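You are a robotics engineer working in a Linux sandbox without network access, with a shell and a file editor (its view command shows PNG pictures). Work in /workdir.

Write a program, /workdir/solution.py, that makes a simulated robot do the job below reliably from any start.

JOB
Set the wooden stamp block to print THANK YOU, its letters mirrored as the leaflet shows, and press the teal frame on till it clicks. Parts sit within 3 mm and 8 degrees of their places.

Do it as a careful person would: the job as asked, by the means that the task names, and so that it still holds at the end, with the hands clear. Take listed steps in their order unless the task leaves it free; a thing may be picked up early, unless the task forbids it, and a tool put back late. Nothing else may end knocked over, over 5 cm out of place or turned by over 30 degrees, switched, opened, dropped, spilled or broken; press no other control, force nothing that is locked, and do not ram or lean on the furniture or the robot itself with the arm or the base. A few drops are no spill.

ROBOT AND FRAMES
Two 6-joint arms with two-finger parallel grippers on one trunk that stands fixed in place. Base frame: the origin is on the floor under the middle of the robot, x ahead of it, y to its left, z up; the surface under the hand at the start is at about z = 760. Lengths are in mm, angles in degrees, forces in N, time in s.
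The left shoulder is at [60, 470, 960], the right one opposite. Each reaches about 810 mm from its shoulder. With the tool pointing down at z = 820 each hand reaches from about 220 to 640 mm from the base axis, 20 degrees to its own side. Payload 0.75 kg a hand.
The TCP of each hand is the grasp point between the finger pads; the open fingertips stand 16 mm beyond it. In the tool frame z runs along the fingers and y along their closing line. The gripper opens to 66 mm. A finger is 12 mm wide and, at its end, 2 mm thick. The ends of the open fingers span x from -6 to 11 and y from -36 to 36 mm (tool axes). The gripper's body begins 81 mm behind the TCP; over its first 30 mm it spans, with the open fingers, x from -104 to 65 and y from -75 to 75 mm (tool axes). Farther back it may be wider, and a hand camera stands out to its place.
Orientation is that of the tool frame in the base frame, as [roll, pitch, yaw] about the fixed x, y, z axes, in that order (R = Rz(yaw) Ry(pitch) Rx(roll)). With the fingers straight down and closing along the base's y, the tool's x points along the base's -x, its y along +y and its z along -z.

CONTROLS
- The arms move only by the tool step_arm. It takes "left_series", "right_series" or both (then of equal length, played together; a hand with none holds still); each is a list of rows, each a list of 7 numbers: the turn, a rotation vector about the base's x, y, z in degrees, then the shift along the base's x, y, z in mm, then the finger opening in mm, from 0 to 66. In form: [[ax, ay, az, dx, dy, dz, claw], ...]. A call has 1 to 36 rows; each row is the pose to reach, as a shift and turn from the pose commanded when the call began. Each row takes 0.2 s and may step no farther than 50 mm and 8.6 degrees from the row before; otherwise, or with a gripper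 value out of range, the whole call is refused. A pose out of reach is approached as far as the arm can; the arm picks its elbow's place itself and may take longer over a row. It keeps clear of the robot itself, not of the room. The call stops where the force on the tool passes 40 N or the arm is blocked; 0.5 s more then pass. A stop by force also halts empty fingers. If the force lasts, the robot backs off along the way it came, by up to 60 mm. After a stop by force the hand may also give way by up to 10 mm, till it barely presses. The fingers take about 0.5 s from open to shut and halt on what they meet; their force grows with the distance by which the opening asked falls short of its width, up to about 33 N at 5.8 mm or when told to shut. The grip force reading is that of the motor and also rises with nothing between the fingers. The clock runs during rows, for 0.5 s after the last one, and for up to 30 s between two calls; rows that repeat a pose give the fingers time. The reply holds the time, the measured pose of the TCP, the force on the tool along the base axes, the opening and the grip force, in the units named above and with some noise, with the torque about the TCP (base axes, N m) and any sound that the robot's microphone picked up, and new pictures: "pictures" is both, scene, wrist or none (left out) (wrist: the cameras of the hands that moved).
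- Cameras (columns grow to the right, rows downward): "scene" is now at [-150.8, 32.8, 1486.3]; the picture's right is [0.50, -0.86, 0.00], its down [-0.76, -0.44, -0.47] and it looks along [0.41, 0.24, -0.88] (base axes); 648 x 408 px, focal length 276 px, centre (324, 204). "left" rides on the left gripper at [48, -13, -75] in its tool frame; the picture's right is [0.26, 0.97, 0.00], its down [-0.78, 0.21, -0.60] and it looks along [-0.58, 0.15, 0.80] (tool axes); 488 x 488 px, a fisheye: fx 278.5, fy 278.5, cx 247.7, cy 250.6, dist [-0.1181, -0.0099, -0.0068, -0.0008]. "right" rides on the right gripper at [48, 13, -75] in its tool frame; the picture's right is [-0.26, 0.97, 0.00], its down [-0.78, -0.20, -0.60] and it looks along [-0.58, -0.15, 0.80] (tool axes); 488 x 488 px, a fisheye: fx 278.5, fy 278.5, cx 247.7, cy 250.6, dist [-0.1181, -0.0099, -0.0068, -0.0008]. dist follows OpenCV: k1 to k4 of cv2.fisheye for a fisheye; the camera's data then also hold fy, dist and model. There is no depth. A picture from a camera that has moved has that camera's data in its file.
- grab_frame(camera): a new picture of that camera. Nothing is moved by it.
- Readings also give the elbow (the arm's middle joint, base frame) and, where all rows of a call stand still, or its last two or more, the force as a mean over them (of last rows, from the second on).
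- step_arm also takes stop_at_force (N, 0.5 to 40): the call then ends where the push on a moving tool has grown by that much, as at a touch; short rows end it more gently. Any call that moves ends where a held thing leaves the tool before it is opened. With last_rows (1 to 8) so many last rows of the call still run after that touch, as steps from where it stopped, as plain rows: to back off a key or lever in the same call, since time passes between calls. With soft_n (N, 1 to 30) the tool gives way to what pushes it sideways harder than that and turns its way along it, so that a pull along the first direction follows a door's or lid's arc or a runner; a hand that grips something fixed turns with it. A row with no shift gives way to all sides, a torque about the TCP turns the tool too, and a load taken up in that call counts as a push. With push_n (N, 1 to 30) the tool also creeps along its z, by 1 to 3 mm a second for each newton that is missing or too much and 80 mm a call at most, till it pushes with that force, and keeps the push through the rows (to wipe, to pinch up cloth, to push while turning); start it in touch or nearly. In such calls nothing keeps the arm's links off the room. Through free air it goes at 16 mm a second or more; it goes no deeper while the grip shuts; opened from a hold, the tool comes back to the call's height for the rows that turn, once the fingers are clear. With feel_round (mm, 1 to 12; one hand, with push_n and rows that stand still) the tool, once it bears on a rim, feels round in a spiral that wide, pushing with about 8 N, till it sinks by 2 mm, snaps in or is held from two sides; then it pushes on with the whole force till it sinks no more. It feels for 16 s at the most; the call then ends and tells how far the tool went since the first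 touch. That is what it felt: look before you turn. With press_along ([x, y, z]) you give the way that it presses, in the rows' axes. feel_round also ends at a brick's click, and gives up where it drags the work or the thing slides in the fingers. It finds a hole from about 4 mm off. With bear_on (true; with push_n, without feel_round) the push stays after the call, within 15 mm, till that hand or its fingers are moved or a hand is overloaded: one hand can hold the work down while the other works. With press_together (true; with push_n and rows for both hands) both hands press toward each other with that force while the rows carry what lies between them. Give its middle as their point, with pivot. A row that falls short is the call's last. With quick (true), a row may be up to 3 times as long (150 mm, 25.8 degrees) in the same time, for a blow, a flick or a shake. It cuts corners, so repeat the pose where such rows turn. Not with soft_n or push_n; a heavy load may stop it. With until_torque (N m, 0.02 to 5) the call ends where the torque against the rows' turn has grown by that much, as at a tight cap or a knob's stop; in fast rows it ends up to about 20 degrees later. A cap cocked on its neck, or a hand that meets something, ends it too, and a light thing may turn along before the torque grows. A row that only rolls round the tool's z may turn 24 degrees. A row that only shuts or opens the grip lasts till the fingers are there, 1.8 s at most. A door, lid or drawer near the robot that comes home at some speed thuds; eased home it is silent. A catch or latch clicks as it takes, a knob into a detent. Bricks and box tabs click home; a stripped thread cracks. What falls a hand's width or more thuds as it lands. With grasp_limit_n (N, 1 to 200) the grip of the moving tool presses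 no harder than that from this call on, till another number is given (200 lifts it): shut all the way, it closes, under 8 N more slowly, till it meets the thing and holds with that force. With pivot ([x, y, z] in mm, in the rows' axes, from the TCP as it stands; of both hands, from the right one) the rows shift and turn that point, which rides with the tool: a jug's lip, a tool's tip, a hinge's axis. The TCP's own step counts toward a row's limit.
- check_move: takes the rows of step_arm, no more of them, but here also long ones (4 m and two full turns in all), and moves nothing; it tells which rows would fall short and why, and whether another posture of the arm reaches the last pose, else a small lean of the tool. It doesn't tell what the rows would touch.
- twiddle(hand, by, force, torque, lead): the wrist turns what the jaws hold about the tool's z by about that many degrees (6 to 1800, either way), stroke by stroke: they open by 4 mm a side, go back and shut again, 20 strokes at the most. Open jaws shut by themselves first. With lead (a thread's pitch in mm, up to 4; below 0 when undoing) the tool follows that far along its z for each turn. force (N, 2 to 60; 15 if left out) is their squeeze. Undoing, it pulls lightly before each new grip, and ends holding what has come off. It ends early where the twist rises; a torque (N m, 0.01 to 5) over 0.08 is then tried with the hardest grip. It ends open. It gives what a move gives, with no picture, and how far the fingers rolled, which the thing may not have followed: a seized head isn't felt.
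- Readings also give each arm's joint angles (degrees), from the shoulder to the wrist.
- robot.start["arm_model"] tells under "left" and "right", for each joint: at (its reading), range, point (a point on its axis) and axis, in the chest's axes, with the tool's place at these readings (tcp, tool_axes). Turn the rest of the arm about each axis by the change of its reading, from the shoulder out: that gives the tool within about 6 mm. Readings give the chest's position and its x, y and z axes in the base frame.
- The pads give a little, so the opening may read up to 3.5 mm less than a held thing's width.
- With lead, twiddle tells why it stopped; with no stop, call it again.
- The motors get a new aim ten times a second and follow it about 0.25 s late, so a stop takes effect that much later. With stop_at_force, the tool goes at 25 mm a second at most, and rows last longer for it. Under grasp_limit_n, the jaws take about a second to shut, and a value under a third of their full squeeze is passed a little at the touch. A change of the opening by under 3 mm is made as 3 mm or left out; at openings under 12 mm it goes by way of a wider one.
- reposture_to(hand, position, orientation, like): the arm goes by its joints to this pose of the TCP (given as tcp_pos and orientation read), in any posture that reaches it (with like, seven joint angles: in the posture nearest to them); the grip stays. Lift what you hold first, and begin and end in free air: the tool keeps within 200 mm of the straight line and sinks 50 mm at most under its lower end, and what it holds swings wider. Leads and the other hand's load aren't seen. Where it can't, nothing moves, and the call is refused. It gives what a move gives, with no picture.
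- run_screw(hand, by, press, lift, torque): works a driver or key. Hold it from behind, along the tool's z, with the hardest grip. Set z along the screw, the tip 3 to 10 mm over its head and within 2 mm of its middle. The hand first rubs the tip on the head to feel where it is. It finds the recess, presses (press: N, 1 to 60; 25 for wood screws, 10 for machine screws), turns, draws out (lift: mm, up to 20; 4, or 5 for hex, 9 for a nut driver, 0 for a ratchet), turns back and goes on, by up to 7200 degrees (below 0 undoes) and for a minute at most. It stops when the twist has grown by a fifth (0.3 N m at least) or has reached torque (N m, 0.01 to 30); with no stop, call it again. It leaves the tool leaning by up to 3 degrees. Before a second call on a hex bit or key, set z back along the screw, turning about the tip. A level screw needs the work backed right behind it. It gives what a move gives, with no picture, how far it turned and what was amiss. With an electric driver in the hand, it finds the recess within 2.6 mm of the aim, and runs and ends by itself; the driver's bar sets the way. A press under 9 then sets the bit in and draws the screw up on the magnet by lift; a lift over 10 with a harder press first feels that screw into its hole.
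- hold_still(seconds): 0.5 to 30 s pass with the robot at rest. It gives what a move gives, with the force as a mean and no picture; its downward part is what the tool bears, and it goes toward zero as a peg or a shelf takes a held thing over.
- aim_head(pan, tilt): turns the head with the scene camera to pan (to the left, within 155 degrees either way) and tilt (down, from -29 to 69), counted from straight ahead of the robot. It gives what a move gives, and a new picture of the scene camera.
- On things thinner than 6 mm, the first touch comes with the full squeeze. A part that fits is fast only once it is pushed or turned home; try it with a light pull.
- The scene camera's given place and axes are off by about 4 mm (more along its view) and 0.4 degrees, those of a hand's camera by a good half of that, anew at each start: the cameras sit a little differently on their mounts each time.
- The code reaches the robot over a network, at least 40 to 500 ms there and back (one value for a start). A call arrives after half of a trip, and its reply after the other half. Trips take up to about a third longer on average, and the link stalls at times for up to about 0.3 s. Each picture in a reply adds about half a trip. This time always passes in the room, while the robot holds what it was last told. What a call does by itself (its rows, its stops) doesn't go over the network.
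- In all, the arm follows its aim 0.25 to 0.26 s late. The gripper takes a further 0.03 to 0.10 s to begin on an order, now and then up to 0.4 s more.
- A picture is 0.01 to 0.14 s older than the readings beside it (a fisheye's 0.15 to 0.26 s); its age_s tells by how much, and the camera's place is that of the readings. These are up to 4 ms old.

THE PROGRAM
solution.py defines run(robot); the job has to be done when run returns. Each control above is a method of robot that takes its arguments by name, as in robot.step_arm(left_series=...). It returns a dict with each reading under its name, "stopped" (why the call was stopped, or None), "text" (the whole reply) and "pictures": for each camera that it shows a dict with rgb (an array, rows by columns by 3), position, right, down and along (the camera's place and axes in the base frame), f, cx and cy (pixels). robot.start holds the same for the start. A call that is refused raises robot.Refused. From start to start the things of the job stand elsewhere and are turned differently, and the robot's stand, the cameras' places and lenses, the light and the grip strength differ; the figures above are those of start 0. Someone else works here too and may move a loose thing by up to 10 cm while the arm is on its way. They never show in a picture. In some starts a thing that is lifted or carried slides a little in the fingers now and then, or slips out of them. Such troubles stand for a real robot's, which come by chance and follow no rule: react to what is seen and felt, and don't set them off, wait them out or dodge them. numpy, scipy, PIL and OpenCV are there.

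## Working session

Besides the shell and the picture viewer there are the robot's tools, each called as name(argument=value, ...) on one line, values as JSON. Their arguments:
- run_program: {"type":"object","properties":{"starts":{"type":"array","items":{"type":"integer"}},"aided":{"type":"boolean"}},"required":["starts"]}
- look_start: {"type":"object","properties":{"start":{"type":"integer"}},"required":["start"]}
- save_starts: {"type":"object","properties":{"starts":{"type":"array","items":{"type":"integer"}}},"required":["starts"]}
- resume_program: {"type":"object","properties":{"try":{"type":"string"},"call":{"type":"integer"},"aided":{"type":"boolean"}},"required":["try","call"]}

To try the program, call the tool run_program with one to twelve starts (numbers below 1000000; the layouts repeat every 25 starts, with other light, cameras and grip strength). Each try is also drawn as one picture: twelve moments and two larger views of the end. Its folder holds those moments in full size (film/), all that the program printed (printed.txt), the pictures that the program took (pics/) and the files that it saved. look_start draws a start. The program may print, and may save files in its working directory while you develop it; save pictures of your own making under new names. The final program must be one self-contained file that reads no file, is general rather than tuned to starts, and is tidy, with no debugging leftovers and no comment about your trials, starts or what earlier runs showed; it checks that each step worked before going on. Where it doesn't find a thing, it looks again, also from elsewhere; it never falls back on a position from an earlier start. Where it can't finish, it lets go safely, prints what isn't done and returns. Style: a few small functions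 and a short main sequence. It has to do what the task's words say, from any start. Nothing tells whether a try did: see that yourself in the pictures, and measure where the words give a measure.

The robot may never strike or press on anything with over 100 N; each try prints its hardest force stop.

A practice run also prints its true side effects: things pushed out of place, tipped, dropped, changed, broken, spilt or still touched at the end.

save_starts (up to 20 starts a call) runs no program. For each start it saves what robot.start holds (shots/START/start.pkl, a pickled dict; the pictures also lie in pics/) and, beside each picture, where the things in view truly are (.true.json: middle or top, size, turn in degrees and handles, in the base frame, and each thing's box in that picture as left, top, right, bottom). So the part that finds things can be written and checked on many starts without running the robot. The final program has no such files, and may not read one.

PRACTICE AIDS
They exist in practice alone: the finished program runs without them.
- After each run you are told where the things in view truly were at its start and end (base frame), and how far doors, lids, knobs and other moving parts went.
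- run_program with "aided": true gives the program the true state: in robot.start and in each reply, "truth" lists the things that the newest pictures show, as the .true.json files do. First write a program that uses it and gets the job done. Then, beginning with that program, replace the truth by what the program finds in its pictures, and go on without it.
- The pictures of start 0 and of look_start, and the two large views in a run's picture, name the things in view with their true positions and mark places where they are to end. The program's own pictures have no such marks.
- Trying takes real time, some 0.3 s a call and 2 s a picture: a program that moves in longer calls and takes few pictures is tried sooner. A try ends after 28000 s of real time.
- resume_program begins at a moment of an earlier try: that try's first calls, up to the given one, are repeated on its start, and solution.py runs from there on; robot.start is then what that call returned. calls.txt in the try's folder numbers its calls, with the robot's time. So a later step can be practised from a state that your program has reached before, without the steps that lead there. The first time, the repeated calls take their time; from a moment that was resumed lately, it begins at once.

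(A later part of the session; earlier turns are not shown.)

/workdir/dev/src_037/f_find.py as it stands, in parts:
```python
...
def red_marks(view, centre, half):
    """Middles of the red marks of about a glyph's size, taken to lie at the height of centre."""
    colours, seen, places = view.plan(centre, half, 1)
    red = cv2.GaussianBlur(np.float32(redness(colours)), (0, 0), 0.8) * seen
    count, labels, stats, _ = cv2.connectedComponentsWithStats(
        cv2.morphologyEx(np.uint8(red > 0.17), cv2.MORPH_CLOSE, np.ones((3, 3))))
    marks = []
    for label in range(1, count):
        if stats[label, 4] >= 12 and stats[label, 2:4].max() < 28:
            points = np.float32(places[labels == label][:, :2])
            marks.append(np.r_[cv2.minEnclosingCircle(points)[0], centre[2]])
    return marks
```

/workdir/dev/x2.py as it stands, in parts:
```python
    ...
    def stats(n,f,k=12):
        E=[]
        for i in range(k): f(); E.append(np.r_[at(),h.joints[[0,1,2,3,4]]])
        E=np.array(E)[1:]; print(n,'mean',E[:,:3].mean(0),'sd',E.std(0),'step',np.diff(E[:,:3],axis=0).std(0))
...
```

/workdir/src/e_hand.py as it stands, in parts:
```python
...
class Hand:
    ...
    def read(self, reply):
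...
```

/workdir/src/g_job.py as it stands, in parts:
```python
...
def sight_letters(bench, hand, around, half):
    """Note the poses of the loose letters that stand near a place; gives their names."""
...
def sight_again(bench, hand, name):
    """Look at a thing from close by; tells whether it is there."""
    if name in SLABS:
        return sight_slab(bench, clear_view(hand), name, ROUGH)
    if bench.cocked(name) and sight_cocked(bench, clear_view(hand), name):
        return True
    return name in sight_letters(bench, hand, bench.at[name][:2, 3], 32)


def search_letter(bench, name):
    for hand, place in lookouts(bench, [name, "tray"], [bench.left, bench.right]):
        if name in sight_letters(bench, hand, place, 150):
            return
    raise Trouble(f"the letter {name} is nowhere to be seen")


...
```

```bash
cd /workdir; python3 - <<'E'
p='src/f_find.py'; s=open(p).read()
s=s.replace('''        if stats[label, 4] >= 12 and stats[label, 2:4].max() < 28:
            points = np.float32(places[labels == label][:, :2])
''','''        points = np.float32(places[labels == label][:, :2])
        if len(points) >= 12 and stats[label, 2:4].max() < 28 and abs(points - centre[:2]).max() < half - 0.5:
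''')
s=s.replace('"""Middles of the red marks of about a glyph\'s size,','"""Middles of the whole red marks of about a glyph\'s size,')
open(p,'w').write(s)
p='src/g_job.py'; s=open(p).read()
s=s.replace("sight_letters(bench, hand, place, 150)","sight_letters(bench, hand, place, 180)")
s=s.replace("sight_letters(bench, hand, bench.at[name][:2, 3], 32)","sight_letters(bench, hand, bench.at[name][:2, 3], 36)")
open(p,'w').write(s)
E
dev/build.sh
```

```text
(no output)
```

run_program(starts=[535,534,532,536,537,538,539,540,541,542,543,545])

```text
start 535: the program ran to its end; ended at 1010 s after 426 calls; force stops 0; side effects: none; picture: runs/042_start535/film.png
truly, at the start (base frame, mm): wooden stamp block middle [442.0, 141.0, 772.0], turned 21.0 degrees; letter a block middle [470.0, 22.0, 776.0], turned -90.0 degrees; letter h block middle [470.0, -26.0, 776.0], turned -90.0 degrees; letter k block middle [470.0, -74.0, 776.0], turned -90.0 degrees; letter n block middle [470.0, -122.0, 776.0], turned -90.0 degrees; letter o block middle [420.0, 22.0, 776.0], turned -90.0 degrees; letter t block middle [420.0, -26.0, 776.0], turned -90.0 degrees; letter u block middle [420.0, -74.0, 776.0], turned -90.0 degrees; letter y block middle [420.0, -122.0, 776.0], turned -90.0 degrees; teal keeper frame middle [383.0, 368.0, 770.0], turned -120.0 degrees; green type tray middle [445.0, -50.0, 765.0], turned -90.0 degrees; scalloped lunch box front wall middle [363.0, -452.0, 913.0], turned to 71.9 degrees (shut 0.0, open 90.0); scalloped lunch box left front flap middle [456.0, -479.0, 900.0], turned to 82.5 degrees (shut 0.0, open 90.0); scalloped lunch box right front flap middle [272.0, -487.0, 899.0], turned to 82.6 degrees (shut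 0.0, open 90.0); rubber stamp middle [605.0, -395.0, 799.0], turned -82.0 degrees; scalloped lunch box middle [365.0, -503.0, 820.0], turned -178.0 degrees
truly, at the end (base frame, mm): wooden stamp block middle [428.0, 140.0, 772.0], turned 20.0 degrees; letter a block middle [420.0, 165.0, 790.0], turned 20.0 degrees; letter h block middle [439.0, 171.0, 790.0], turned 20.0 degrees; letter k block middle [380.0, 150.0, 790.0], turned 20.0 degrees; letter n block middle [400.0, 157.0, 790.0], turned 20.0 degrees; letter o block middle [437.0, 116.0, 790.0], turned 20.0 degrees; letter t block middle [459.0, 178.0, 790.0], turned 20.0 degrees; letter u block middle [417.0, 108.0, 790.0], turned 20.0 degrees; letter y block middle [457.0, 123.0, 790.0], turned 20.0 degrees; teal keeper frame middle [428.0, 140.0, 788.0], turned 20.0 degrees; scalloped lunch box front wall middle [363.0, -452.0, 913.0], turned to 71.9 degrees (shut 0.0, open 90.0); scalloped lunch box right front flap middle [272.0, -487.0, 899.0], turned to 82.6 degrees (shut 0.0, open 90.0); scalloped lunch box middle [365.0, -503.0, 820.0], turned -178.0 degrees; scalloped lunch box right wall middle [265.0, -529.0, 845.0], turned to 69.4 degrees (shut 0.0, open 90.0); scalloped lunch box left wall middle [468.0, -521.0, 845.0], turned to 69.0 degrees (shut 0.0, open 90.0); green type tray middle [445.0, -50.0, 765.0], turned -90.0 degrees
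truly, parts that move: scalloped lunch box front wall turns from 0 (shut) to 90 (open) degrees: 71.9 at the start, 71.9 to 71.9 on the way, 71.9 at the end; scalloped lunch box left front flap turns from 0 (shut) to 90 (open) degrees: 82.5 at the start, 82.5 to 82.5 on the way, 82.5 at the end; scalloped lunch box right front flap turns from 0 (shut) to 90 (open) degrees: 82.6 at the start, 82.6 to 82.6 on the way, 82.6 at the end; scalloped lunch box right wall turns from 0 (shut) to 90 (open) degrees: 69.4 at the start, 69.4 to 69.4 on the way, 69.4 at the end; scalloped lunch box left wall turns from 0 (shut) to 90 (open) degrees: 69 at the start, 69 to 69 on the way, 69 at the end
Mishap: H was not where it had been.
The frame has clicked home.
cpu 17

start 534: the program ran to its end; ended at 993 s after 485 calls; force stops 0; side effects: none; picture: runs/042_start534/film.png
truly, at the start (base frame, mm): wooden stamp block middle [475.0, 196.0, 772.0], turned -139.0 degrees; letter a block middle [473.0, 19.0, 776.0], turned -97.0 degrees; letter h block middle [468.0, -28.0, 776.0], turned -97.0 degrees; letter k block middle [462.0, -76.0, 776.0], turned -97.0 degrees; letter n block middle [457.0, -124.0, 776.0], turned -97.0 degrees; letter o block middle [423.0, 25.0, 776.0], turned -97.0 degrees; letter t block middle [418.0, -23.0, 776.0], turned -97.0 degrees; letter u block middle [412.0, -70.0, 776.0], turned -97.0 degrees; letter y block middle [407.0, -118.0, 776.0], turned -97.0 degrees; teal keeper frame middle [382.0, 397.0, 770.0], turned 97.0 degrees; green type tray middle [440.0, -49.0, 765.0], turned -97.0 degrees; scalloped lunch box front wall middle [363.0, -452.0, 913.0], turned to 71.9 degrees (shut 0.0, open 90.0);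 scalloped lunch box right front flap middle [272.0, -487.0, 899.0], turned to 82.6 degrees (shut 0.0, open 90.0); scalloped lunch box left front flap middle [456.0, -479.0, 900.0], turned to 82.5 degrees (shut 0.0, open 90.0); scalloped lunch box middle [365.0, -503.0, 820.0], turned -178.0 degrees; rubber stamp middle [605.0, -395.0, 799.0], turned -82.0 degrees
truly, at the end (base frame, mm): wooden stamp block middle [474.0, 193.0, 772.0], turned -140.0 degrees; letter a block middle [458.0, 213.0, 790.0], turned 40.0 degrees; letter k block middle [426.0, 186.0, 790.0], turned 40.0 degrees; letter n block middle [442.0, 200.0, 790.0], turned 40.0 degrees; letter o block middle [491.0, 173.0, 790.0], turned 41.0 degrees; letter t block middle [490.0, 240.0, 790.0], turned 40.0 degrees; letter u block middle [475.0, 160.0, 790.0], turned 40.0 degrees; letter y block middle [507.0, 187.0, 790.0], turned 40.0 degrees; teal keeper frame middle [474.0, 193.0, 788.0], turned -140.0 degrees; scalloped lunch box front wall middle [363.0, -452.0, 913.0], turned to 71.9 degrees (shut 0.0, open 90.0); scalloped lunch box right front flap middle [272.0, -487.0, 899.0], turned to 82.6 degrees (shut 0.0, open 90.0); scalloped lunch box middle [365.0, -503.0, 820.0], turned -178.0 degrees; scalloped lunch box right wall middle [265.0, -529.0, 845.0], turned to 69.4 degrees (shut 0.0, open 90.0); scalloped lunch box left wall middle [468.0, -521.0, 845.0], turned to 69.0 degrees (shut 0.0, open 90.0); green type tray middle [440.0, -49.0, 765.0], turned -97.0 degrees; rubber stamp middle [605.0, -395.0, 799.0], turned -82.0 degrees
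truly, parts that move: scalloped lunch box front wall turns from 0 (shut) to 90 (open) degrees: 71.9 at the start, 71.9 to 71.9 on the way, 71.9 at the end; scalloped lunch box right front flap turns from 0 (shut) to 90 (open) degrees: 82.6 at the start, 82.6 to 82.6 on the way, 82.6 at the end; scalloped lunch box left front flap turns from 0 (shut) to 90 (open) degrees: 82.5 at the start, 82.5 to 82.5 on the way, 82.5 at the end; scalloped lunch box right wall turns from 0 (shut) to 90 (open) degrees: 69.4 at the start, 69.4 to 69.4 on the way, 69.4 at the end; scalloped lunch box left wall turns from 0 (shut) to 90 (open) degrees: 69 at the start, 69 to 69 on the way, 69 at the end
The frame has clicked home.
cpu 22

start 532: the program ran to its end; ended at 766 s after 411 calls; force stops 0; side effects: none; picture: runs/042_start532/film.png
truly, at the start (base frame, mm): wooden stamp block middle [408.0, 178.0, 772.0], turned 134.0 degrees; letter a block middle [470.0, 17.0, 776.0], turned -91.0 degrees; letter h block middle [469.0, -31.0, 776.0], turned -91.0 degrees; letter k block middle [468.0, -79.0, 776.0], turned -91.0 degrees; letter n block middle [466.0, -127.0, 776.0], turned -91.0 degrees; letter o block middle [420.0, 18.0, 776.0], turned -91.0 degrees; letter t block middle [419.0, -30.0, 776.0], turned -91.0 degrees; letter u block middle [418.0, -78.0, 776.0], turned -91.0 degrees; letter y block middle [416.0, -126.0, 776.0], turned -91.0 degrees; teal keeper frame middle [472.0, 395.0, 773.0], turned -170.0 degrees; green type tray middle [443.0, -54.0, 765.0], turned -91.0 degrees; scalloped lunch box front wall middle [363.0, -452.0, 913.0], turned to 71.9 degrees (shut 0.0, open 90.0); scalloped lunch box right front flap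 middle [272.0, -487.0, 899.0], turned to 82.6 degrees (shut 0.0, open 90.0); scalloped lunch box left front flap middle [456.0, -479.0, 900.0], turned to 82.5 degrees (shut 0.0, open 90.0); scalloped lunch box middle [365.0, -503.0, 820.0], turned -178.0 degrees; rubber stamp middle [605.0, -395.0, 799.0], turned -82.0 degrees
truly, at the end (base frame, mm): wooden stamp block middle [408.0, 168.0, 772.0], turned 134.0 degrees; letter a block middle [427.0, 186.0, 790.0], turned -46.0 degrees; letter h block middle [441.0, 171.0, 790.0], turned -46.0 degrees; letter k block middle [397.0, 216.0, 790.0], turned -46.0 degrees; letter n block middle [412.0, 201.0, 790.0], turned -46.0 degrees; letter o block middle [389.0, 150.0, 790.0], turned -46.0 degrees; letter t block middle [455.0, 155.0, 790.0], turned -46.0 degrees; letter u block middle [375.0, 165.0, 790.0], turned -47.0 degrees; letter y block middle [403.0, 134.0, 790.0], turned -46.0 degrees; teal keeper frame middle [408.0, 168.0, 788.0], turned 134.0 degrees; scalloped lunch box front wall middle [363.0, -452.0, 913.0], turned to 71.9 degrees (shut 0.0, open 90.0); scalloped lunch box right front flap middle [272.0, -487.0, 899.0], turned to 82.6 degrees (shut 0.0, open 90.0); scalloped lunch box middle [365.0, -503.0, 820.0], turned -178.0 degrees; scalloped lunch box right wall middle [265.0, -529.0, 845.0], turned to 69.4 degrees (shut 0.0, open 90.0); scalloped lunch box left wall middle [468.0, -521.0, 845.0], turned to 69.0 degrees (shut 0.0, open 90.0); green type tray middle [443.0, -54.0, 765.0], turned -91.0 degrees
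truly, parts that move: scalloped lunch box front wall turns from 0 (shut) to 90 (open) degrees: 71.9 at the start, 71.9 to 71.9 on the way, 71.9 at the end; scalloped lunch box right front flap turns from 0 (shut) to 90 (open) degrees: 82.6 at the start, 82.6 to 82.6 on the way, 82.6 at the end; scalloped lunch box left front flap turns from 0 (shut) to 90 (open) degrees: 82.5 at the start, 82.5 to 82.5 on the way, 82.5 at the end; scalloped lunch box right wall turns from 0 (shut) to 90 (open) degrees: 69.4 at the start, 69.4 to 69.4 on the way, 69.4 at the end; scalloped lunch box left wall turns from 0 (shut) to 90 (open) degrees: 69 at the start, 69 to 69 on the way, 69 at the end
The frame has clicked home.
cpu 16

start 536: the program ran to its end; ended at 915 s after 395 calls; force stops 1, the hardest at 40 N; side effects: none; picture: runs/042_start536/film.png
truly, at the start (base frame, mm): wooden stamp block middle [490.0, 150.0, 772.0], turned 138.0 degrees; letter a block middle [470.0, 19.0, 776.0], turned -91.0 degrees; letter h block middle [469.0, -29.0, 776.0], turned -91.0 degrees; letter k block middle [469.0, -77.0, 776.0], turned -91.0 degrees; letter n block middle [468.0, -125.0, 776.0], turned -91.0 degrees; letter o block middle [420.0, 20.0, 776.0], turned -91.0 degrees; letter t block middle [419.0, -28.0, 776.0], turned -91.0 degrees; letter u block middle [419.0, -76.0, 776.0], turned -91.0 degrees; letter y block middle [418.0, -124.0, 776.0], turned -91.0 degrees; teal keeper frame middle [486.0, 404.0, 773.0], turned -164.0 degrees; green type tray middle [444.0, -53.0, 765.0], turned -91.0 degrees; scalloped lunch box front wall middle [363.0, -452.0, 913.0], turned to 71.9 degrees (shut 0.0, open 90.0); scalloped lunch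 box right front flap middle [272.0, -487.0, 899.0], turned to 82.6 degrees (shut 0.0, open 90.0)
truly, at the end (base frame, mm): wooden stamp block middle [511.0, 138.0, 772.0], turned 138.0 degrees; letter a block middle [528.0, 157.0, 790.0], turned -42.0 degrees; letter h block middle [543.0, 143.0, 790.0], turned -42.0 degrees; letter k block middle [497.0, 185.0, 790.0], turned -42.0 degrees; letter n block middle [512.0, 171.0, 790.0], turned -42.0 degrees; letter o block middle [493.0, 119.0, 790.0], turned -42.0 degrees; letter t block middle [559.0, 129.0, 790.0], turned -42.0 degrees; letter u block middle [478.0, 133.0, 790.0], turned -42.0 degrees; letter y block middle [509.0, 105.0, 790.0], turned -42.0 degrees; teal keeper frame middle [511.0, 138.0, 788.0], turned 138.0 degrees; scalloped lunch box front wall middle [363.0, -452.0, 913.0], turned to 71.9 degrees (shut 0.0, open 90.0); scalloped lunch box right front flap middle [272.0, -487.0, 899.0], turned to 82.6 degrees (shut 0.0, open 90.0); scalloped lunch box middle [365.0, -503.0, 820.0], turned -178.0 degrees; scalloped lunch box right wall middle [265.0, -529.0, 845.0], turned to 69.4 degrees (shut 0.0, open 90.0); scalloped lunch box left wall middle [468.0, -521.0, 845.0], turned to 69.0 degrees (shut 0.0, open 90.0); green type tray middle [444.0, -53.0, 765.0], turned -91.0 degrees
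truly, parts that move: scalloped lunch box front wall turns from 0 (shut) to 90 (open) degrees: 71.9 at the start, 71.9 to 71.9 on the way, 71.9 at the end; scalloped lunch box right front flap turns from 0 (shut) to 90 (open) degrees: 82.6 at the start, 82.6 to 82.6 on the way, 82.6 at the end; scalloped lunch box left front flap turns from 0 (shut) to 90 (open) degrees: 82.5 at the start, 82.5 to 82.5 on the way, 82.5 at the end; scalloped lunch box right wall turns from 0 (shut) to 90 (open) degrees: 69.4 at the start, 69.4 to 69.4 on the way, 69.4 at the end; scalloped lunch box left wall turns from 0 (shut) to 90 (open) degrees: 69 at the start, 69 to 69 on the way, 69 at the end
Mishap: Y was not where it had been.
The frame has clicked home.
cpu 16

start 537: the program ran to its end; ended at 905 s after 449 calls; force stops 0; side effects: none; picture: runs/042_start537/film.png
truly, at the start (base frame, mm): wooden stamp block middle [460.0, 148.0, 772.0], turned -160.0 degrees; letter a block middle [470.0, 22.0, 776.0], turned -90.0 degrees; letter h block middle [470.0, -26.0, 776.0], turned -90.0 degrees; letter k block middle [470.0, -74.0, 776.0], turned -90.0 degrees; letter n block middle [470.0, -122.0, 776.0], turned -90.0 degrees; letter o block middle [420.0, 22.0, 776.0], turned -90.0 degrees; letter t block middle [420.0, -26.0, 776.0], turned -90.0 degrees; letter u block middle [420.0, -74.0, 776.0], turned -90.0 degrees; letter y block middle [420.0, -122.0, 776.0], turned -90.0 degrees; teal keeper frame middle [434.0, 436.0, 772.0], turned -21.0 degrees; green type tray middle [445.0, -50.0, 765.0], turned -90.0 degrees; scalloped lunch box front wall middle [363.0, -452.0, 913.0], turned to 71.9 degrees (shut 0.0, open 90.0);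 scalloped lunch box right front flap middle [272.0, -487.0, 899.0], turned to 82.6 degrees (shut 0.0, open 90.0); scalloped lunch box left front flap middle [456.0, -479.0, 900.0], turned to 82.5 degrees (shut 0.0, open 90.0); scalloped lunch box middle [365.0, -503.0, 820.0], turned -178.0 degrees; rubber stamp middle [605.0, -395.0, 799.0], turned -82.0 degrees
truly, at the end (base frame, mm): wooden stamp block middle [462.0, 146.0, 772.0], turned -164.0 degrees; letter a block middle [455.0, 171.0, 790.0], turned 15.0 degrees; letter k block middle [415.0, 160.0, 790.0], turned 15.0 degrees; letter n block middle [435.0, 165.0, 790.0], turned 15.0 degrees; letter o block middle [469.0, 121.0, 790.0], turned 15.0 degrees; letter t block middle [495.0, 182.0, 790.0], turned 15.0 degrees; letter u block middle [449.0, 115.0, 790.0], turned 15.0 degrees; teal keeper frame middle [462.0, 146.0, 788.0], turned 16.0 degrees; scalloped lunch box front wall middle [363.0, -452.0, 913.0], turned to 71.9 degrees (shut 0.0, open 90.0); scalloped lunch box right front flap middle [272.0, -487.0, 899.0], turned to 82.6 degrees (shut 0.0, open 90.0); scalloped lunch box middle [365.0, -503.0, 820.0], turned -178.0 degrees; scalloped lunch box right wall middle [265.0, -529.0, 845.0], turned to 69.4 degrees (shut 0.0, open 90.0); scalloped lunch box left wall middle [468.0, -521.0, 845.0], turned to 69.0 degrees (shut 0.0, open 90.0); green type tray middle [445.0, -50.0, 765.0], turned -90.0 degrees; rubber stamp middle [605.0, -395.0, 799.0], turned -82.0 degrees; scalloped lunch box back wall middle [369.0, -604.0, 770.0], turned to 57.3 degrees (shut 0.0, open 90.0)
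truly, parts that move: scalloped lunch box front wall turns from 0 (shut) to 90 (open) degrees: 71.9 at the start, 71.9 to 71.9 on the way, 71.9 at the end; scalloped lunch box right front flap turns from 0 (shut) to 90 (open) degrees: 82.6 at the start, 82.6 to 82.6 on the way, 82.6 at the end; scalloped lunch box left front flap turns from 0 (shut) to 90 (open) degrees: 82.5 at the start, 82.5 to 82.5 on the way, 82.5 at the end; scalloped lunch box right wall turns from 0 (shut) to 90 (open) degrees: 69.4 at the start, 69.4 to 69.4 on the way, 69.4 at the end; scalloped lunch box left wall turns from 0 (shut) to 90 (open) degrees: 69 at the start, 69 to 69 on the way, 69 at the end; scalloped lunch box back wall turns from 0 (shut) to 90 (open) degrees: 57.3 at the start, 57.3 to 57.3 on the way, 57.3 at the end
Mishap: Y was not where it had been.
The frame has clicked home.
cpu 21

start 538: the program ran to its end; ended at 1048 s after 404 calls; force stops 0; side effects: none; picture: runs/042_start538/film.png
truly, at the start (base frame, mm): wooden stamp block middle [461.0, 176.0, 772.0], turned -151.0 degrees; letter a block middle [469.0, 30.0, 776.0], turned -89.0 degrees; letter h block middle [470.0, -18.0, 776.0], turned -89.0 degrees; letter k block middle [471.0, -66.0, 776.0], turned -89.0 degrees; letter n block middle [473.0, -114.0, 776.0], turned -89.0 degrees; letter o block middle [419.0, 28.0, 776.0], turned -89.0 degrees; letter t block middle [420.0, -20.0, 776.0], turned -89.0 degrees; letter u block middle [421.0, -68.0, 776.0], turned -89.0 degrees; letter y block middle [423.0, -116.0, 776.0], turned -89.0 degrees; teal keeper frame middle [465.0, 360.0, 773.0], turned 18.0 degrees; scalloped lunch box front wall middle [363.0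, -452.0, 913.0], turned to 71.9 degrees (shut 0.0, open 90.0); green type tray middle [446.0, -43.0, 765.0], turned -89.0 degrees; scalloped lunch box right front flap middle [272.0, -487.0, 899.0], turned to 82.6 degrees (shut 0.0, open 90.0); scalloped lunch box left front flap middle [456.0, -479.0, 900.0], turned to 82.5 degrees (shut 0.0, open 90.0); scalloped lunch box middle [365.0, -503.0, 820.0], turned -178.0 degrees; scalloped lunch box right wall middle [265.0, -529.0, 845.0], turned to 69.4 degrees (shut 0.0, open 90.0)
truly, at the end (base frame, mm): wooden stamp block middle [462.0, 169.0, 772.0], turned -154.0 degrees; letter a block middle [451.0, 192.0, 790.0], turned 26.0 degrees; letter k block middle [413.0, 174.0, 790.0], turned 26.0 degrees; letter n block middle [432.0, 183.0, 790.0], turned 26.0 degrees; letter o block middle [474.0, 146.0, 790.0], turned 26.0 degrees; letter t block middle [488.0, 211.0, 790.0], turned 26.0 degrees; letter u block middle [455.0, 137.0, 790.0], turned 26.0 degrees; teal keeper frame middle [462.0, 169.0, 788.0], turned 26.0 degrees; scalloped lunch box front wall middle [363.0, -452.0, 913.0], turned to 71.9 degrees (shut 0.0, open 90.0); scalloped lunch box right front flap middle [272.0, -487.0, 899.0], turned to 82.6 degrees (shut 0.0, open 90.0); scalloped lunch box middle [365.0, -503.0, 820.0], turned -178.0 degrees; scalloped lunch box right wall middle [265.0, -529.0, 845.0], turned to 69.4 degrees (shut 0.0, open 90.0); scalloped lunch box left wall middle [468.0, -521.0, 845.0], turned to 69.0 degrees (shut 0.0, open 90.0); green type tray middle [446.0, -43.0, 765.0], turned -89.0 degrees; rubber stamp middle [605.0, -395.0, 799.0], turned -82.0 degrees; ink pad middle [620.0, -515.0, 768.0], turned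 -86.0 degrees
truly, parts that move: scalloped lunch box front wall turns from 0 (shut) to 90 (open) degrees: 71.9 at the start, 71.9 to 71.9 on the way, 71.9 at the end; scalloped lunch box right front flap turns from 0 (shut) to 90 (open) degrees: 82.6 at the start, 82.6 to 82.6 on the way, 82.6 at the end; scalloped lunch box left front flap turns from 0 (shut) to 90 (open) degrees: 82.5 at the start, 82.5 to 82.5 on the way, 82.5 at the end; scalloped lunch box right wall turns from 0 (shut) to 90 (open) degrees: 69.4 at the start, 69.4 to 69.4 on the way, 69.4 at the end; scalloped lunch box left wall turns from 0 (shut) to 90 (open) degrees: 69 at the start, 69 to 69 on the way, 69 at the end
Mishap: A was not where it had been.
Mishap: A was not where it had been.
The frame has clicked home.
cpu 18

start 539: the program ran to its end; ended at 955 s after 436 calls; force stops 1, the hardest at 40 N; side effects: none; picture: runs/042_start539/film.png
truly, at the start (base frame, mm): wooden stamp block middle [430.0, 100.0, 772.0], turned 28.0 degrees; letter a block middle [470.0, -28.0, 776.0], turned -90.0 degrees; letter h block middle [470.0, -76.0, 776.0], turned -90.0 degrees; letter k block middle [470.0, -124.0, 776.0], turned -90.0 degrees; letter n block middle [470.0, -172.0, 776.0], turned -90.0 degrees; letter o block middle [420.0, -28.0, 776.0], turned -90.0 degrees; letter t block middle [420.0, -76.0, 776.0], turned -90.0 degrees; letter u block middle [420.0, -124.0, 776.0], turned -90.0 degrees; letter y block middle [420.0, -172.0, 776.0], turned -90.0 degrees; teal keeper frame middle [369.0, 310.0, 770.0], turned 74.0 degrees; green type tray middle [445.0, -100.0, 765.0], turned -90.0 degrees; scalloped lunch box front wall middle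 [363.0, -502.0, 913.0], turned to 71.9 degrees (shut 0.0, open 90.0); scalloped lunch box left front flap middle [456.0, -529.0, 900.0], turned to 82.5 degrees (shut 0.0, open 90.0); scalloped lunch box right front flap middle [272.0, -537.0, 899.0], turned to 82.6 degrees (shut 0.0, open 90.0); scalloped lunch box middle [365.0, -553.0, 820.0], turned -178.0 degrees; scalloped lunch box left wall middle [468.0, -571.0, 845.0], turned to 69.0 degrees (shut 0.0, open 90.0)
truly, at the end (base frame, mm): wooden stamp block middle [448.0, 87.0, 772.0], turned 25.0 degrees; letter a block middle [437.0, 110.0, 790.0], turned 25.0 degrees; letter h block middle [455.0, 119.0, 790.0], turned 25.0 degrees; letter k block middle [398.0, 92.0, 790.0], turned 25.0 degrees; letter n block middle [417.0, 101.0, 790.0], turned 25.0 degrees; letter o block middle [459.0, 63.0, 790.0], turned 25.0 degrees; letter t block middle [475.0, 128.0, 790.0], turned 25.0 degrees; letter u block middle [440.0, 54.0, 790.0], turned 25.0 degrees; letter y block middle [478.0, 72.0, 790.0], turned 25.0 degrees; teal keeper frame middle [448.0, 87.0, 788.0], turned -155.0 degrees; scalloped lunch box front wall middle [363.0, -502.0, 913.0], turned to 71.9 degrees (shut 0.0, open 90.0); scalloped lunch box right front flap middle [272.0, -537.0, 899.0], turned to 82.6 degrees (shut 0.0, open 90.0); green type tray middle [445.0, -100.0, 765.0], turned -90.0 degrees; scalloped lunch box middle [365.0, -553.0, 820.0], turned -178.0 degrees; scalloped lunch box right wall middle [265.0, -579.0, 845.0], turned to 69.4 degrees (shut 0.0, open 90.0); scalloped lunch box left wall middle [468.0, -571.0, 845.0], turned to 69.0 degrees (shut 0.0, open 90.0)
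truly, parts that move: scalloped lunch box front wall turns from 0 (shut) to 90 (open) degrees: 71.9 at the start, 71.9 to 71.9 on the way, 71.9 at the end; scalloped lunch box left front flap turns from 0 (shut) to 90 (open) degrees: 82.5 at the start, 82.5 to 82.5 on the way, 82.5 at the end; scalloped lunch box right front flap turns from 0 (shut) to 90 (open) degrees: 82.6 at the start, 82.6 to 82.6 on the way, 82.6 at the end; scalloped lunch box left wall turns from 0 (shut) to 90 (open) degrees: 69 at the start, 69 to 69 on the way, 69 at the end; scalloped lunch box right wall turns from 0 (shut) to 90 (open) degrees: 69.4 at the start, 69.4 to 69.4 on the way, 69.4 at the end
Mishap: Y was not where it had been.
The frame has clicked home.
cpu 15

start 540: the program ran to its end; ended at 873 s after 442 calls; force stops 0; side effects: none; picture: runs/042_start540/film.png
truly, at the start (base frame, mm): wooden stamp block middle [514.0, 157.0, 772.0], turned -77.0 degrees; letter a block middle [470.0, 22.0, 776.0], turned -90.0 degrees; letter h block middle [470.0, -26.0, 776.0], turned -90.0 degrees; letter k block middle [470.0, -74.0, 776.0], turned -90.0 degrees; letter n block middle [470.0, -122.0, 776.0], turned -90.0 degrees; letter o block middle [420.0, 22.0, 776.0], turned -90.0 degrees; letter t block middle [420.0, -26.0, 776.0], turned -90.0 degrees; letter u block middle [420.0, -74.0, 776.0], turned -90.0 degrees; letter y block middle [420.0, -122.0, 776.0], turned -90.0 degrees; teal keeper frame middle [373.0, 346.0, 770.0], turned -124.0 degrees; green type tray middle [445.0, -50.0, 765.0], turned -90.0 degrees; scalloped lunch box front wall middle [363.0, -452.0, 913.0], turned to 71.9 degrees (shut 0.0, open 90.0);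 scalloped lunch box right front flap middle [272.0, -487.0, 899.0], turned to 82.6 degrees (shut 0.0, open 90.0); scalloped lunch box left front flap middle [457.0, -479.0, 900.0], turned to 82.5 degrees (shut 0.0, open 90.0); scalloped lunch box middle [365.0, -503.0, 820.0], turned -178.0 degrees; scalloped lunch box right wall middle [265.0, -529.0, 845.0], turned to 69.4 degrees (shut 0.0, open 90.0)
truly, at the end (base frame, mm): wooden stamp block middle [511.0, 184.0, 772.0], turned -79.0 degrees; letter a block middle [536.0, 189.0, 790.0], turned -79.0 degrees; letter k block middle [528.0, 230.0, 790.0], turned -79.0 degrees; letter n block middle [532.0, 210.0, 790.0], turned -79.0 degrees; letter o block middle [485.0, 180.0, 790.0], turned -79.0 degrees; letter t block middle [544.0, 148.0, 790.0], turned -79.0 degrees; letter u block middle [481.0, 200.0, 790.0], turned -79.0 degrees; letter y block middle [489.0, 159.0, 790.0], turned -79.0 degrees; teal keeper frame middle [511.0, 184.0, 788.0], turned -79.0 degrees; scalloped lunch box front wall middle [363.0, -452.0, 913.0], turned to 71.9 degrees (shut 0.0, open 90.0); scalloped lunch box right front flap middle [272.0, -487.0, 899.0], turned to 82.6 degrees (shut 0.0, open 90.0); scalloped lunch box middle [365.0, -503.0, 820.0], turned -178.0 degrees; scalloped lunch box right wall middle [265.0, -529.0, 845.0], turned to 69.4 degrees (shut 0.0, open 90.0); scalloped lunch box left wall middle [468.0, -521.0, 845.0], turned to 69.0 degrees (shut 0.0, open 90.0); green type tray middle [445.0, -50.0, 765.0], turned -90.0 degrees; rubber stamp middle [605.0, -395.0, 799.0], turned -82.0 degrees
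truly, parts that move: scalloped lunch box front wall turns from 0 (shut) to 90 (open) degrees: 71.9 at the start, 71.9 to 71.9 on the way, 71.9 at the end; scalloped lunch box right front flap turns from 0 (shut) to 90 (open) degrees: 82.6 at the start, 82.6 to 82.6 on the way, 82.6 at the end; scalloped lunch box left front flap turns from 0 (shut) to 90 (open) degrees: 82.5 at the start, 82.5 to 82.5 on the way, 82.5 at the end; scalloped lunch box right wall turns from 0 (shut) to 90 (open) degrees: 69.4 at the start, 69.4 to 69.4 on the way, 69.4 at the end; scalloped lunch box left wall turns from 0 (shut) to 90 (open) degrees: 69 at the start, 69 to 69 on the way, 69 at the end
Mishap: Y was not where it had been.
The frame has clicked home.
cpu 18

start 541: the program ran to its end; ended at 870 s after 388 calls; force stops 0; side effects: none; picture: runs/042_start541/film.png
truly, at the start (base frame, mm): wooden stamp block middle [418.0, 141.0, 772.0], turned -174.0 degrees; letter a block middle [470.0, 22.0, 776.0], turned -90.0 degrees; letter h block middle [470.0, -26.0, 776.0], turned -90.0 degrees; letter k block middle [470.0, -74.0, 776.0], turned -90.0 degrees; letter n block middle [470.0, -122.0, 776.0], turned -90.0 degrees; letter o block middle [420.0, 22.0, 776.0], turned -90.0 degrees; letter t block middle [420.0, -26.0, 776.0], turned -90.0 degrees; letter u block middle [420.0, -74.0, 776.0], turned -90.0 degrees; letter y block middle [420.0, -122.0, 776.0], turned -90.0 degrees; teal keeper frame middle [398.0, 285.0, 770.0], turned -51.0 degrees; scalloped lunch box front wall middle [363.0, -452.0, 913.0], turned to 71.9 degrees (shut 0.0, open 90.0); green type tray middle [445.0, -50.0, 765.0], turned -90.0 degrees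; scalloped lunch box right front flap middle [272.0, -487.0, 899.0], turned to 82.6 degrees (shut 0.0, open 90.0); scalloped lunch box left front flap middle [456.0, -479.0, 900.0], turned to 82.5 degrees (shut 0.0, open 90.0); scalloped lunch box middle [365.0, -503.0, 820.0], turned -178.0 degrees; scalloped lunch box right wall middle [265.0, -529.0, 845.0], turned to 69.4 degrees (shut 0.0, open 90.0)
truly, at the end (base frame, mm): wooden stamp block middle [423.0, 132.0, 772.0], turned -179.0 degrees; letter a block middle [422.0, 158.0, 790.0], turned 1.0 degrees; letter h block middle [443.0, 159.0, 790.0], turned 1.0 degrees; letter k block middle [380.0, 157.0, 790.0], turned 1.0 degrees; letter n block middle [401.0, 158.0, 790.0], turned 1.0 degrees; letter o block middle [423.0, 106.0, 790.0], turned 1.0 degrees; letter t block middle [464.0, 159.0, 790.0], turned 1.0 degrees; letter u block middle [402.0, 106.0, 790.0], turned 1.0 degrees; letter y block middle [445.0, 107.0, 790.0], turned 1.0 degrees; teal keeper frame middle [423.0, 132.0, 788.0], turned 1.0 degrees; scalloped lunch box front wall middle [363.0, -452.0, 913.0], turned to 71.9 degrees (shut 0.0, open 90.0); scalloped lunch box right front flap middle [272.0, -487.0, 899.0], turned to 82.6 degrees (shut 0.0, open 90.0); scalloped lunch box middle [365.0, -503.0, 820.0], turned -178.0 degrees; scalloped lunch box right wall middle [265.0, -529.0, 845.0], turned to 69.4 degrees (shut 0.0, open 90.0); scalloped lunch box left wall middle [468.0, -521.0, 845.0], turned to 69.0 degrees (shut 0.0, open 90.0); green type tray middle [445.0, -50.0, 765.0], turned -90.0 degrees
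truly, parts that move: scalloped lunch box front wall turns from 0 (shut) to 90 (open) degrees: 71.9 at the start, 71.9 to 71.9 on the way, 71.9 at the end; scalloped lunch box right front flap turns from 0 (shut) to 90 (open) degrees: 82.6 at the start, 82.6 to 82.6 on the way, 82.6 at the end; scalloped lunch box left front flap turns from 0 (shut) to 90 (open) degrees: 82.5 at the start, 82.5 to 82.5 on the way, 82.5 at the end; scalloped lunch box right wall turns from 0 (shut) to 90 (open) degrees: 69.4 at the start, 69.4 to 69.4 on the way, 69.4 at the end; scalloped lunch box left wall turns from 0 (shut) to 90 (open) degrees: 69 at the start, 69 to 69 on the way, 69 at the end
The frame has clicked home.
cpu 15

start 542: the program ran to its end; ended at 893 s after 411 calls; force stops 0; side effects: none; picture: runs/042_start542/film.png
truly, at the start (base frame, mm): wooden stamp block middle [409.0, 126.0, 772.0], turned -117.0 degrees; letter a block middle [470.0, -78.0, 776.0], turned -90.0 degrees; letter h block middle [470.0, -126.0, 776.0], turned -90.0 degrees; letter k block middle [470.0, -174.0, 776.0], turned -90.0 degrees; letter n block middle [470.0, -222.0, 776.0], turned -90.0 degrees; letter o block middle [420.0, -78.0, 776.0], turned -90.0 degrees; letter t block middle [420.0, -126.0, 776.0], turned -90.0 degrees; letter u block middle [420.0, -174.0, 776.0], turned -90.0 degrees; letter y block middle [420.0, -222.0, 776.0], turned -90.0 degrees; teal keeper frame middle [369.0, 337.0, 770.0], turned -156.0 degrees; green type tray middle [445.0, -150.0, 765.0], turned -90.0 degrees; scalloped lunch box front wall middle [363.0, -552.0, 913.0], turned to 71.9 degrees (shut 0.0, open 90.0); scalloped lunch box left front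 flap middle [456.0, -579.0, 900.0], turned to 82.5 degrees (shut 0.0, open 90.0); scalloped lunch box right front flap middle [272.0, -587.0, 899.0], turned to 82.6 degrees (shut 0.0, open 90.0); scalloped lunch box middle [365.0, -603.0, 820.0], turned -178.0 degrees
truly, at the end (base frame, mm): wooden stamp block middle [407.0, 132.0, 772.0], turned -117.0 degrees; letter a block middle [430.0, 121.0, 790.0], turned -117.0 degrees; letter h block middle [421.0, 102.0, 790.0], turned -117.0 degrees; letter k block middle [449.0, 158.0, 790.0], turned -117.0 degrees; letter n block middle [440.0, 139.0, 790.0], turned -117.0 degrees; letter o block middle [384.0, 144.0, 790.0], turned -117.0 degrees; letter t block middle [411.0, 83.0, 790.0], turned -117.0 degrees; letter u block middle [393.0, 163.0, 790.0], turned -117.0 degrees; letter y block middle [374.0, 125.0, 790.0], turned -117.0 degrees; teal keeper frame middle [407.0, 132.0, 788.0], turned 63.0 degrees; green type tray middle [445.0, -150.0, 765.0], turned -90.0 degrees; scalloped lunch box front wall middle [363.0, -552.0, 913.0], turned to 71.9 degrees (shut 0.0, open 90.0); scalloped lunch box right front flap middle [272.0, -587.0, 899.0], turned to 82.6 degrees (shut 0.0, open 90.0); scalloped lunch box left front flap middle [456.0, -579.0, 900.0], turned to 82.5 degrees (shut 0.0, open 90.0); scalloped lunch box middle [365.0, -603.0, 820.0], turned -178.0 degrees; scalloped lunch box right wall middle [265.0, -629.0, 845.0], turned to 69.4 degrees (shut 0.0, open 90.0)
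truly, parts that move: scalloped lunch box front wall turns from 0 (shut) to 90 (open) degrees: 71.9 at the start, 71.9 to 71.9 on the way, 71.9 at the end; scalloped lunch box left front flap turns from 0 (shut) to 90 (open) degrees: 82.5 at the start, 82.5 to 82.5 on the way, 82.5 at the end; scalloped lunch box right front flap turns from 0 (shut) to 90 (open) degrees: 82.6 at the start, 82.6 to 82.6 on the way, 82.6 at the end; scalloped lunch box right wall turns from 0 (shut) to 90 (open) degrees: 69.4 at the start, 69.4 to 69.4 on the way, 69.4 at the end; scalloped lunch box left wall turns from 0 (shut) to 90 (open) degrees: 69 at the start, 69 to 69 on the way, 69 at the end
The frame has clicked home.
cpu 13

start 543: the program ran to its end; ended at 903 s after 410 calls; force stops 0; side effects: none; picture: runs/042_start543/film.png
truly, at the start (base frame, mm): wooden stamp block middle [404.0, 164.0, 772.0], turned -60.0 degrees; letter a block middle [475.0, 31.0, 776.0], turned -90.0 degrees; letter h block middle [475.0, -17.0, 776.0], turned -90.0 degrees; letter k block middle [474.0, -65.0, 776.0], turned -90.0 degrees; letter n block middle [474.0, -113.0, 776.0], turned -90.0 degrees; letter o block middle [425.0, 31.0, 776.0], turned -90.0 degrees; letter t block middle [425.0, -17.0, 776.0], turned -90.0 degrees; letter u block middle [424.0, -65.0, 776.0], turned -90.0 degrees; letter y block middle [424.0, -113.0, 776.0], turned -90.0 degrees; teal keeper frame middle [443.0, 383.0, 772.0], turned -15.0 degrees; green type tray middle [450.0, -41.0, 765.0], turned -90.0 degrees; scalloped lunch box front wall middle [363.0, -452.0, 913.0], turned to 71.9 degrees (shut 0.0, open 90.0); scalloped lunch box right front flap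 middle [272.0, -487.0, 899.0], turned to 82.6 degrees (shut 0.0, open 90.0); scalloped lunch box left front flap middle [456.0, -479.0, 900.0], turned to 82.5 degrees (shut 0.0, open 90.0)
truly, at the end (base frame, mm): wooden stamp block middle [402.0, 161.0, 772.0], turned -61.0 degrees; letter a block middle [425.0, 174.0, 790.0], turned -61.0 degrees; letter k block middle [405.0, 210.0, 790.0], turned -61.0 degrees; letter n block middle [415.0, 193.0, 790.0], turned -61.0 degrees; letter o block middle [379.0, 149.0, 790.0], turned -61.0 degrees; letter t block middle [445.0, 137.0, 790.0], turned -61.0 degrees; letter u block middle [369.0, 167.0, 790.0], turned -61.0 degrees; letter y block middle [389.0, 130.0, 790.0], turned -61.0 degrees; teal keeper frame middle [402.0, 161.0, 788.0], turned -61.0 degrees; scalloped lunch box front wall middle [363.0, -452.0, 913.0], turned to 71.9 degrees (shut 0.0, open 90.0); scalloped lunch box right front flap middle [272.0, -487.0, 899.0], turned to 82.6 degrees (shut 0.0, open 90.0); scalloped lunch box middle [365.0, -503.0, 820.0], turned -178.0 degrees; scalloped lunch box right wall middle [265.0, -529.0, 845.0], turned to 69.4 degrees (shut 0.0, open 90.0); scalloped lunch box left wall middle [468.0, -521.0, 845.0], turned to 69.0 degrees (shut 0.0, open 90.0); green type tray middle [450.0, -41.0, 765.0], turned -90.0 degrees; rubber stamp middle [605.0, -395.0, 799.0], turned -82.0 degrees
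truly, parts that move: scalloped lunch box front wall turns from 0 (shut) to 90 (open) degrees: 71.9 at the start, 71.9 to 71.9 on the way, 71.9 at the end; scalloped lunch box right front flap turns from 0 (shut) to 90 (open) degrees: 82.6 at the start, 82.6 to 82.6 on the way, 82.6 at the end; scalloped lunch box left front flap turns from 0 (shut) to 90 (open) degrees: 82.5 at the start, 82.5 to 82.5 on the way, 82.5 at the end; scalloped lunch box right wall turns from 0 (shut) to 90 (open) degrees: 69.4 at the start, 69.4 to 69.4 on the way, 69.4 at the end; scalloped lunch box left wall turns from 0 (shut) to 90 (open) degrees: 69 at the start, 69 to 69 on the way, 69 at the end
The frame has clicked home.
cpu 17

start 545: the program ran to its end; ended at 969 s after 474 calls; force stops 0; side effects: none; picture: runs/042_start545/film.png
truly, at the start (base frame, mm): wooden stamp block middle [476.0, 155.0, 772.0], turned 33.0 degrees; letter a block middle [470.0, 22.0, 776.0], turned -90.0 degrees; letter h block middle [470.0, -26.0, 776.0], turned -90.0 degrees; letter k block middle [470.0, -74.0, 776.0], turned -90.0 degrees; letter n block middle [470.0, -122.0, 776.0], turned -90.0 degrees; letter o block middle [420.0, 22.0, 776.0], turned -90.0 degrees; letter t block middle [420.0, -26.0, 776.0], turned -90.0 degrees; letter u block middle [420.0, -74.0, 776.0], turned -90.0 degrees; letter y block middle [420.0, -122.0, 776.0], turned -90.0 degrees; teal keeper frame middle [453.0, 406.0, 772.0], turned -112.0 degrees; green type tray middle [445.0, -50.0, 765.0], turned -90.0 degrees; scalloped lunch box front wall middle [363.0, -452.0, 913.0], turned to 71.9 degrees (shut 0.0, open 90.0); scalloped lunch box left front flap middle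 [456.0, -479.0, 900.0], turned to 82.5 degrees (shut 0.0, open 90.0); scalloped lunch box right front flap middle [272.0, -487.0, 899.0], turned to 82.6 degrees (shut 0.0, open 90.0); scalloped lunch box middle [365.0, -503.0, 820.0], turned -178.0 degrees; rubber stamp middle [605.0, -395.0, 799.0], turned -82.0 degrees
truly, at the end (base frame, mm): wooden stamp block middle [483.0, 155.0, 772.0], turned 32.0 degrees; letter a block middle [469.0, 177.0, 790.0], turned 32.0 degrees; letter h block middle [487.0, 189.0, 790.0], turned 32.0 degrees; letter k block middle [434.0, 155.0, 790.0], turned 32.0 degrees; letter n block middle [451.0, 166.0, 790.0], turned 32.0 degrees; letter o block middle [497.0, 134.0, 790.0], turned 32.0 degrees; letter t block middle [504.0, 200.0, 790.0], turned 32.0 degrees; letter u block middle [479.0, 123.0, 790.0], turned 32.0 degrees; letter y block middle [514.0, 145.0, 790.0], turned 32.0 degrees; teal keeper frame middle [483.0, 155.0, 788.0], turned 32.0 degrees; scalloped lunch box front wall middle [363.0, -452.0, 913.0], turned to 71.9 degrees (shut 0.0, open 90.0); scalloped lunch box right front flap middle [272.0, -487.0, 899.0], turned to 82.6 degrees (shut 0.0, open 90.0); scalloped lunch box middle [365.0, -503.0, 820.0], turned -178.0 degrees; scalloped lunch box right wall middle [265.0, -529.0, 845.0], turned to 69.4 degrees (shut 0.0, open 90.0); scalloped lunch box left wall middle [468.0, -521.0, 845.0], turned to 69.0 degrees (shut 0.0, open 90.0); green type tray middle [445.0, -50.0, 765.0], turned -90.0 degrees
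truly, parts that move: scalloped lunch box front wall turns from 0 (shut) to 90 (open) degrees: 71.9 at the start, 71.9 to 71.9 on the way, 71.9 at the end; scalloped lunch box left front flap turns from 0 (shut) to 90 (open) degrees: 82.5 at the start, 82.5 to 82.5 on the way, 82.5 at the end; scalloped lunch box right front flap turns from 0 (shut) to 90 (open) degrees: 82.6 at the start, 82.6 to 82.6 on the way, 82.6 at the end; scalloped lunch box right wall turns from 0 (shut) to 90 (open) degrees: 69.4 at the start, 69.4 to 69.4 on the way, 69.4 at the end; scalloped lunch box left wall turns from 0 (shut) to 90 (open) degrees: 69 at the start, 69 to 69 on the way, 69 at the end
The frame has clicked home.
cpu 20
```

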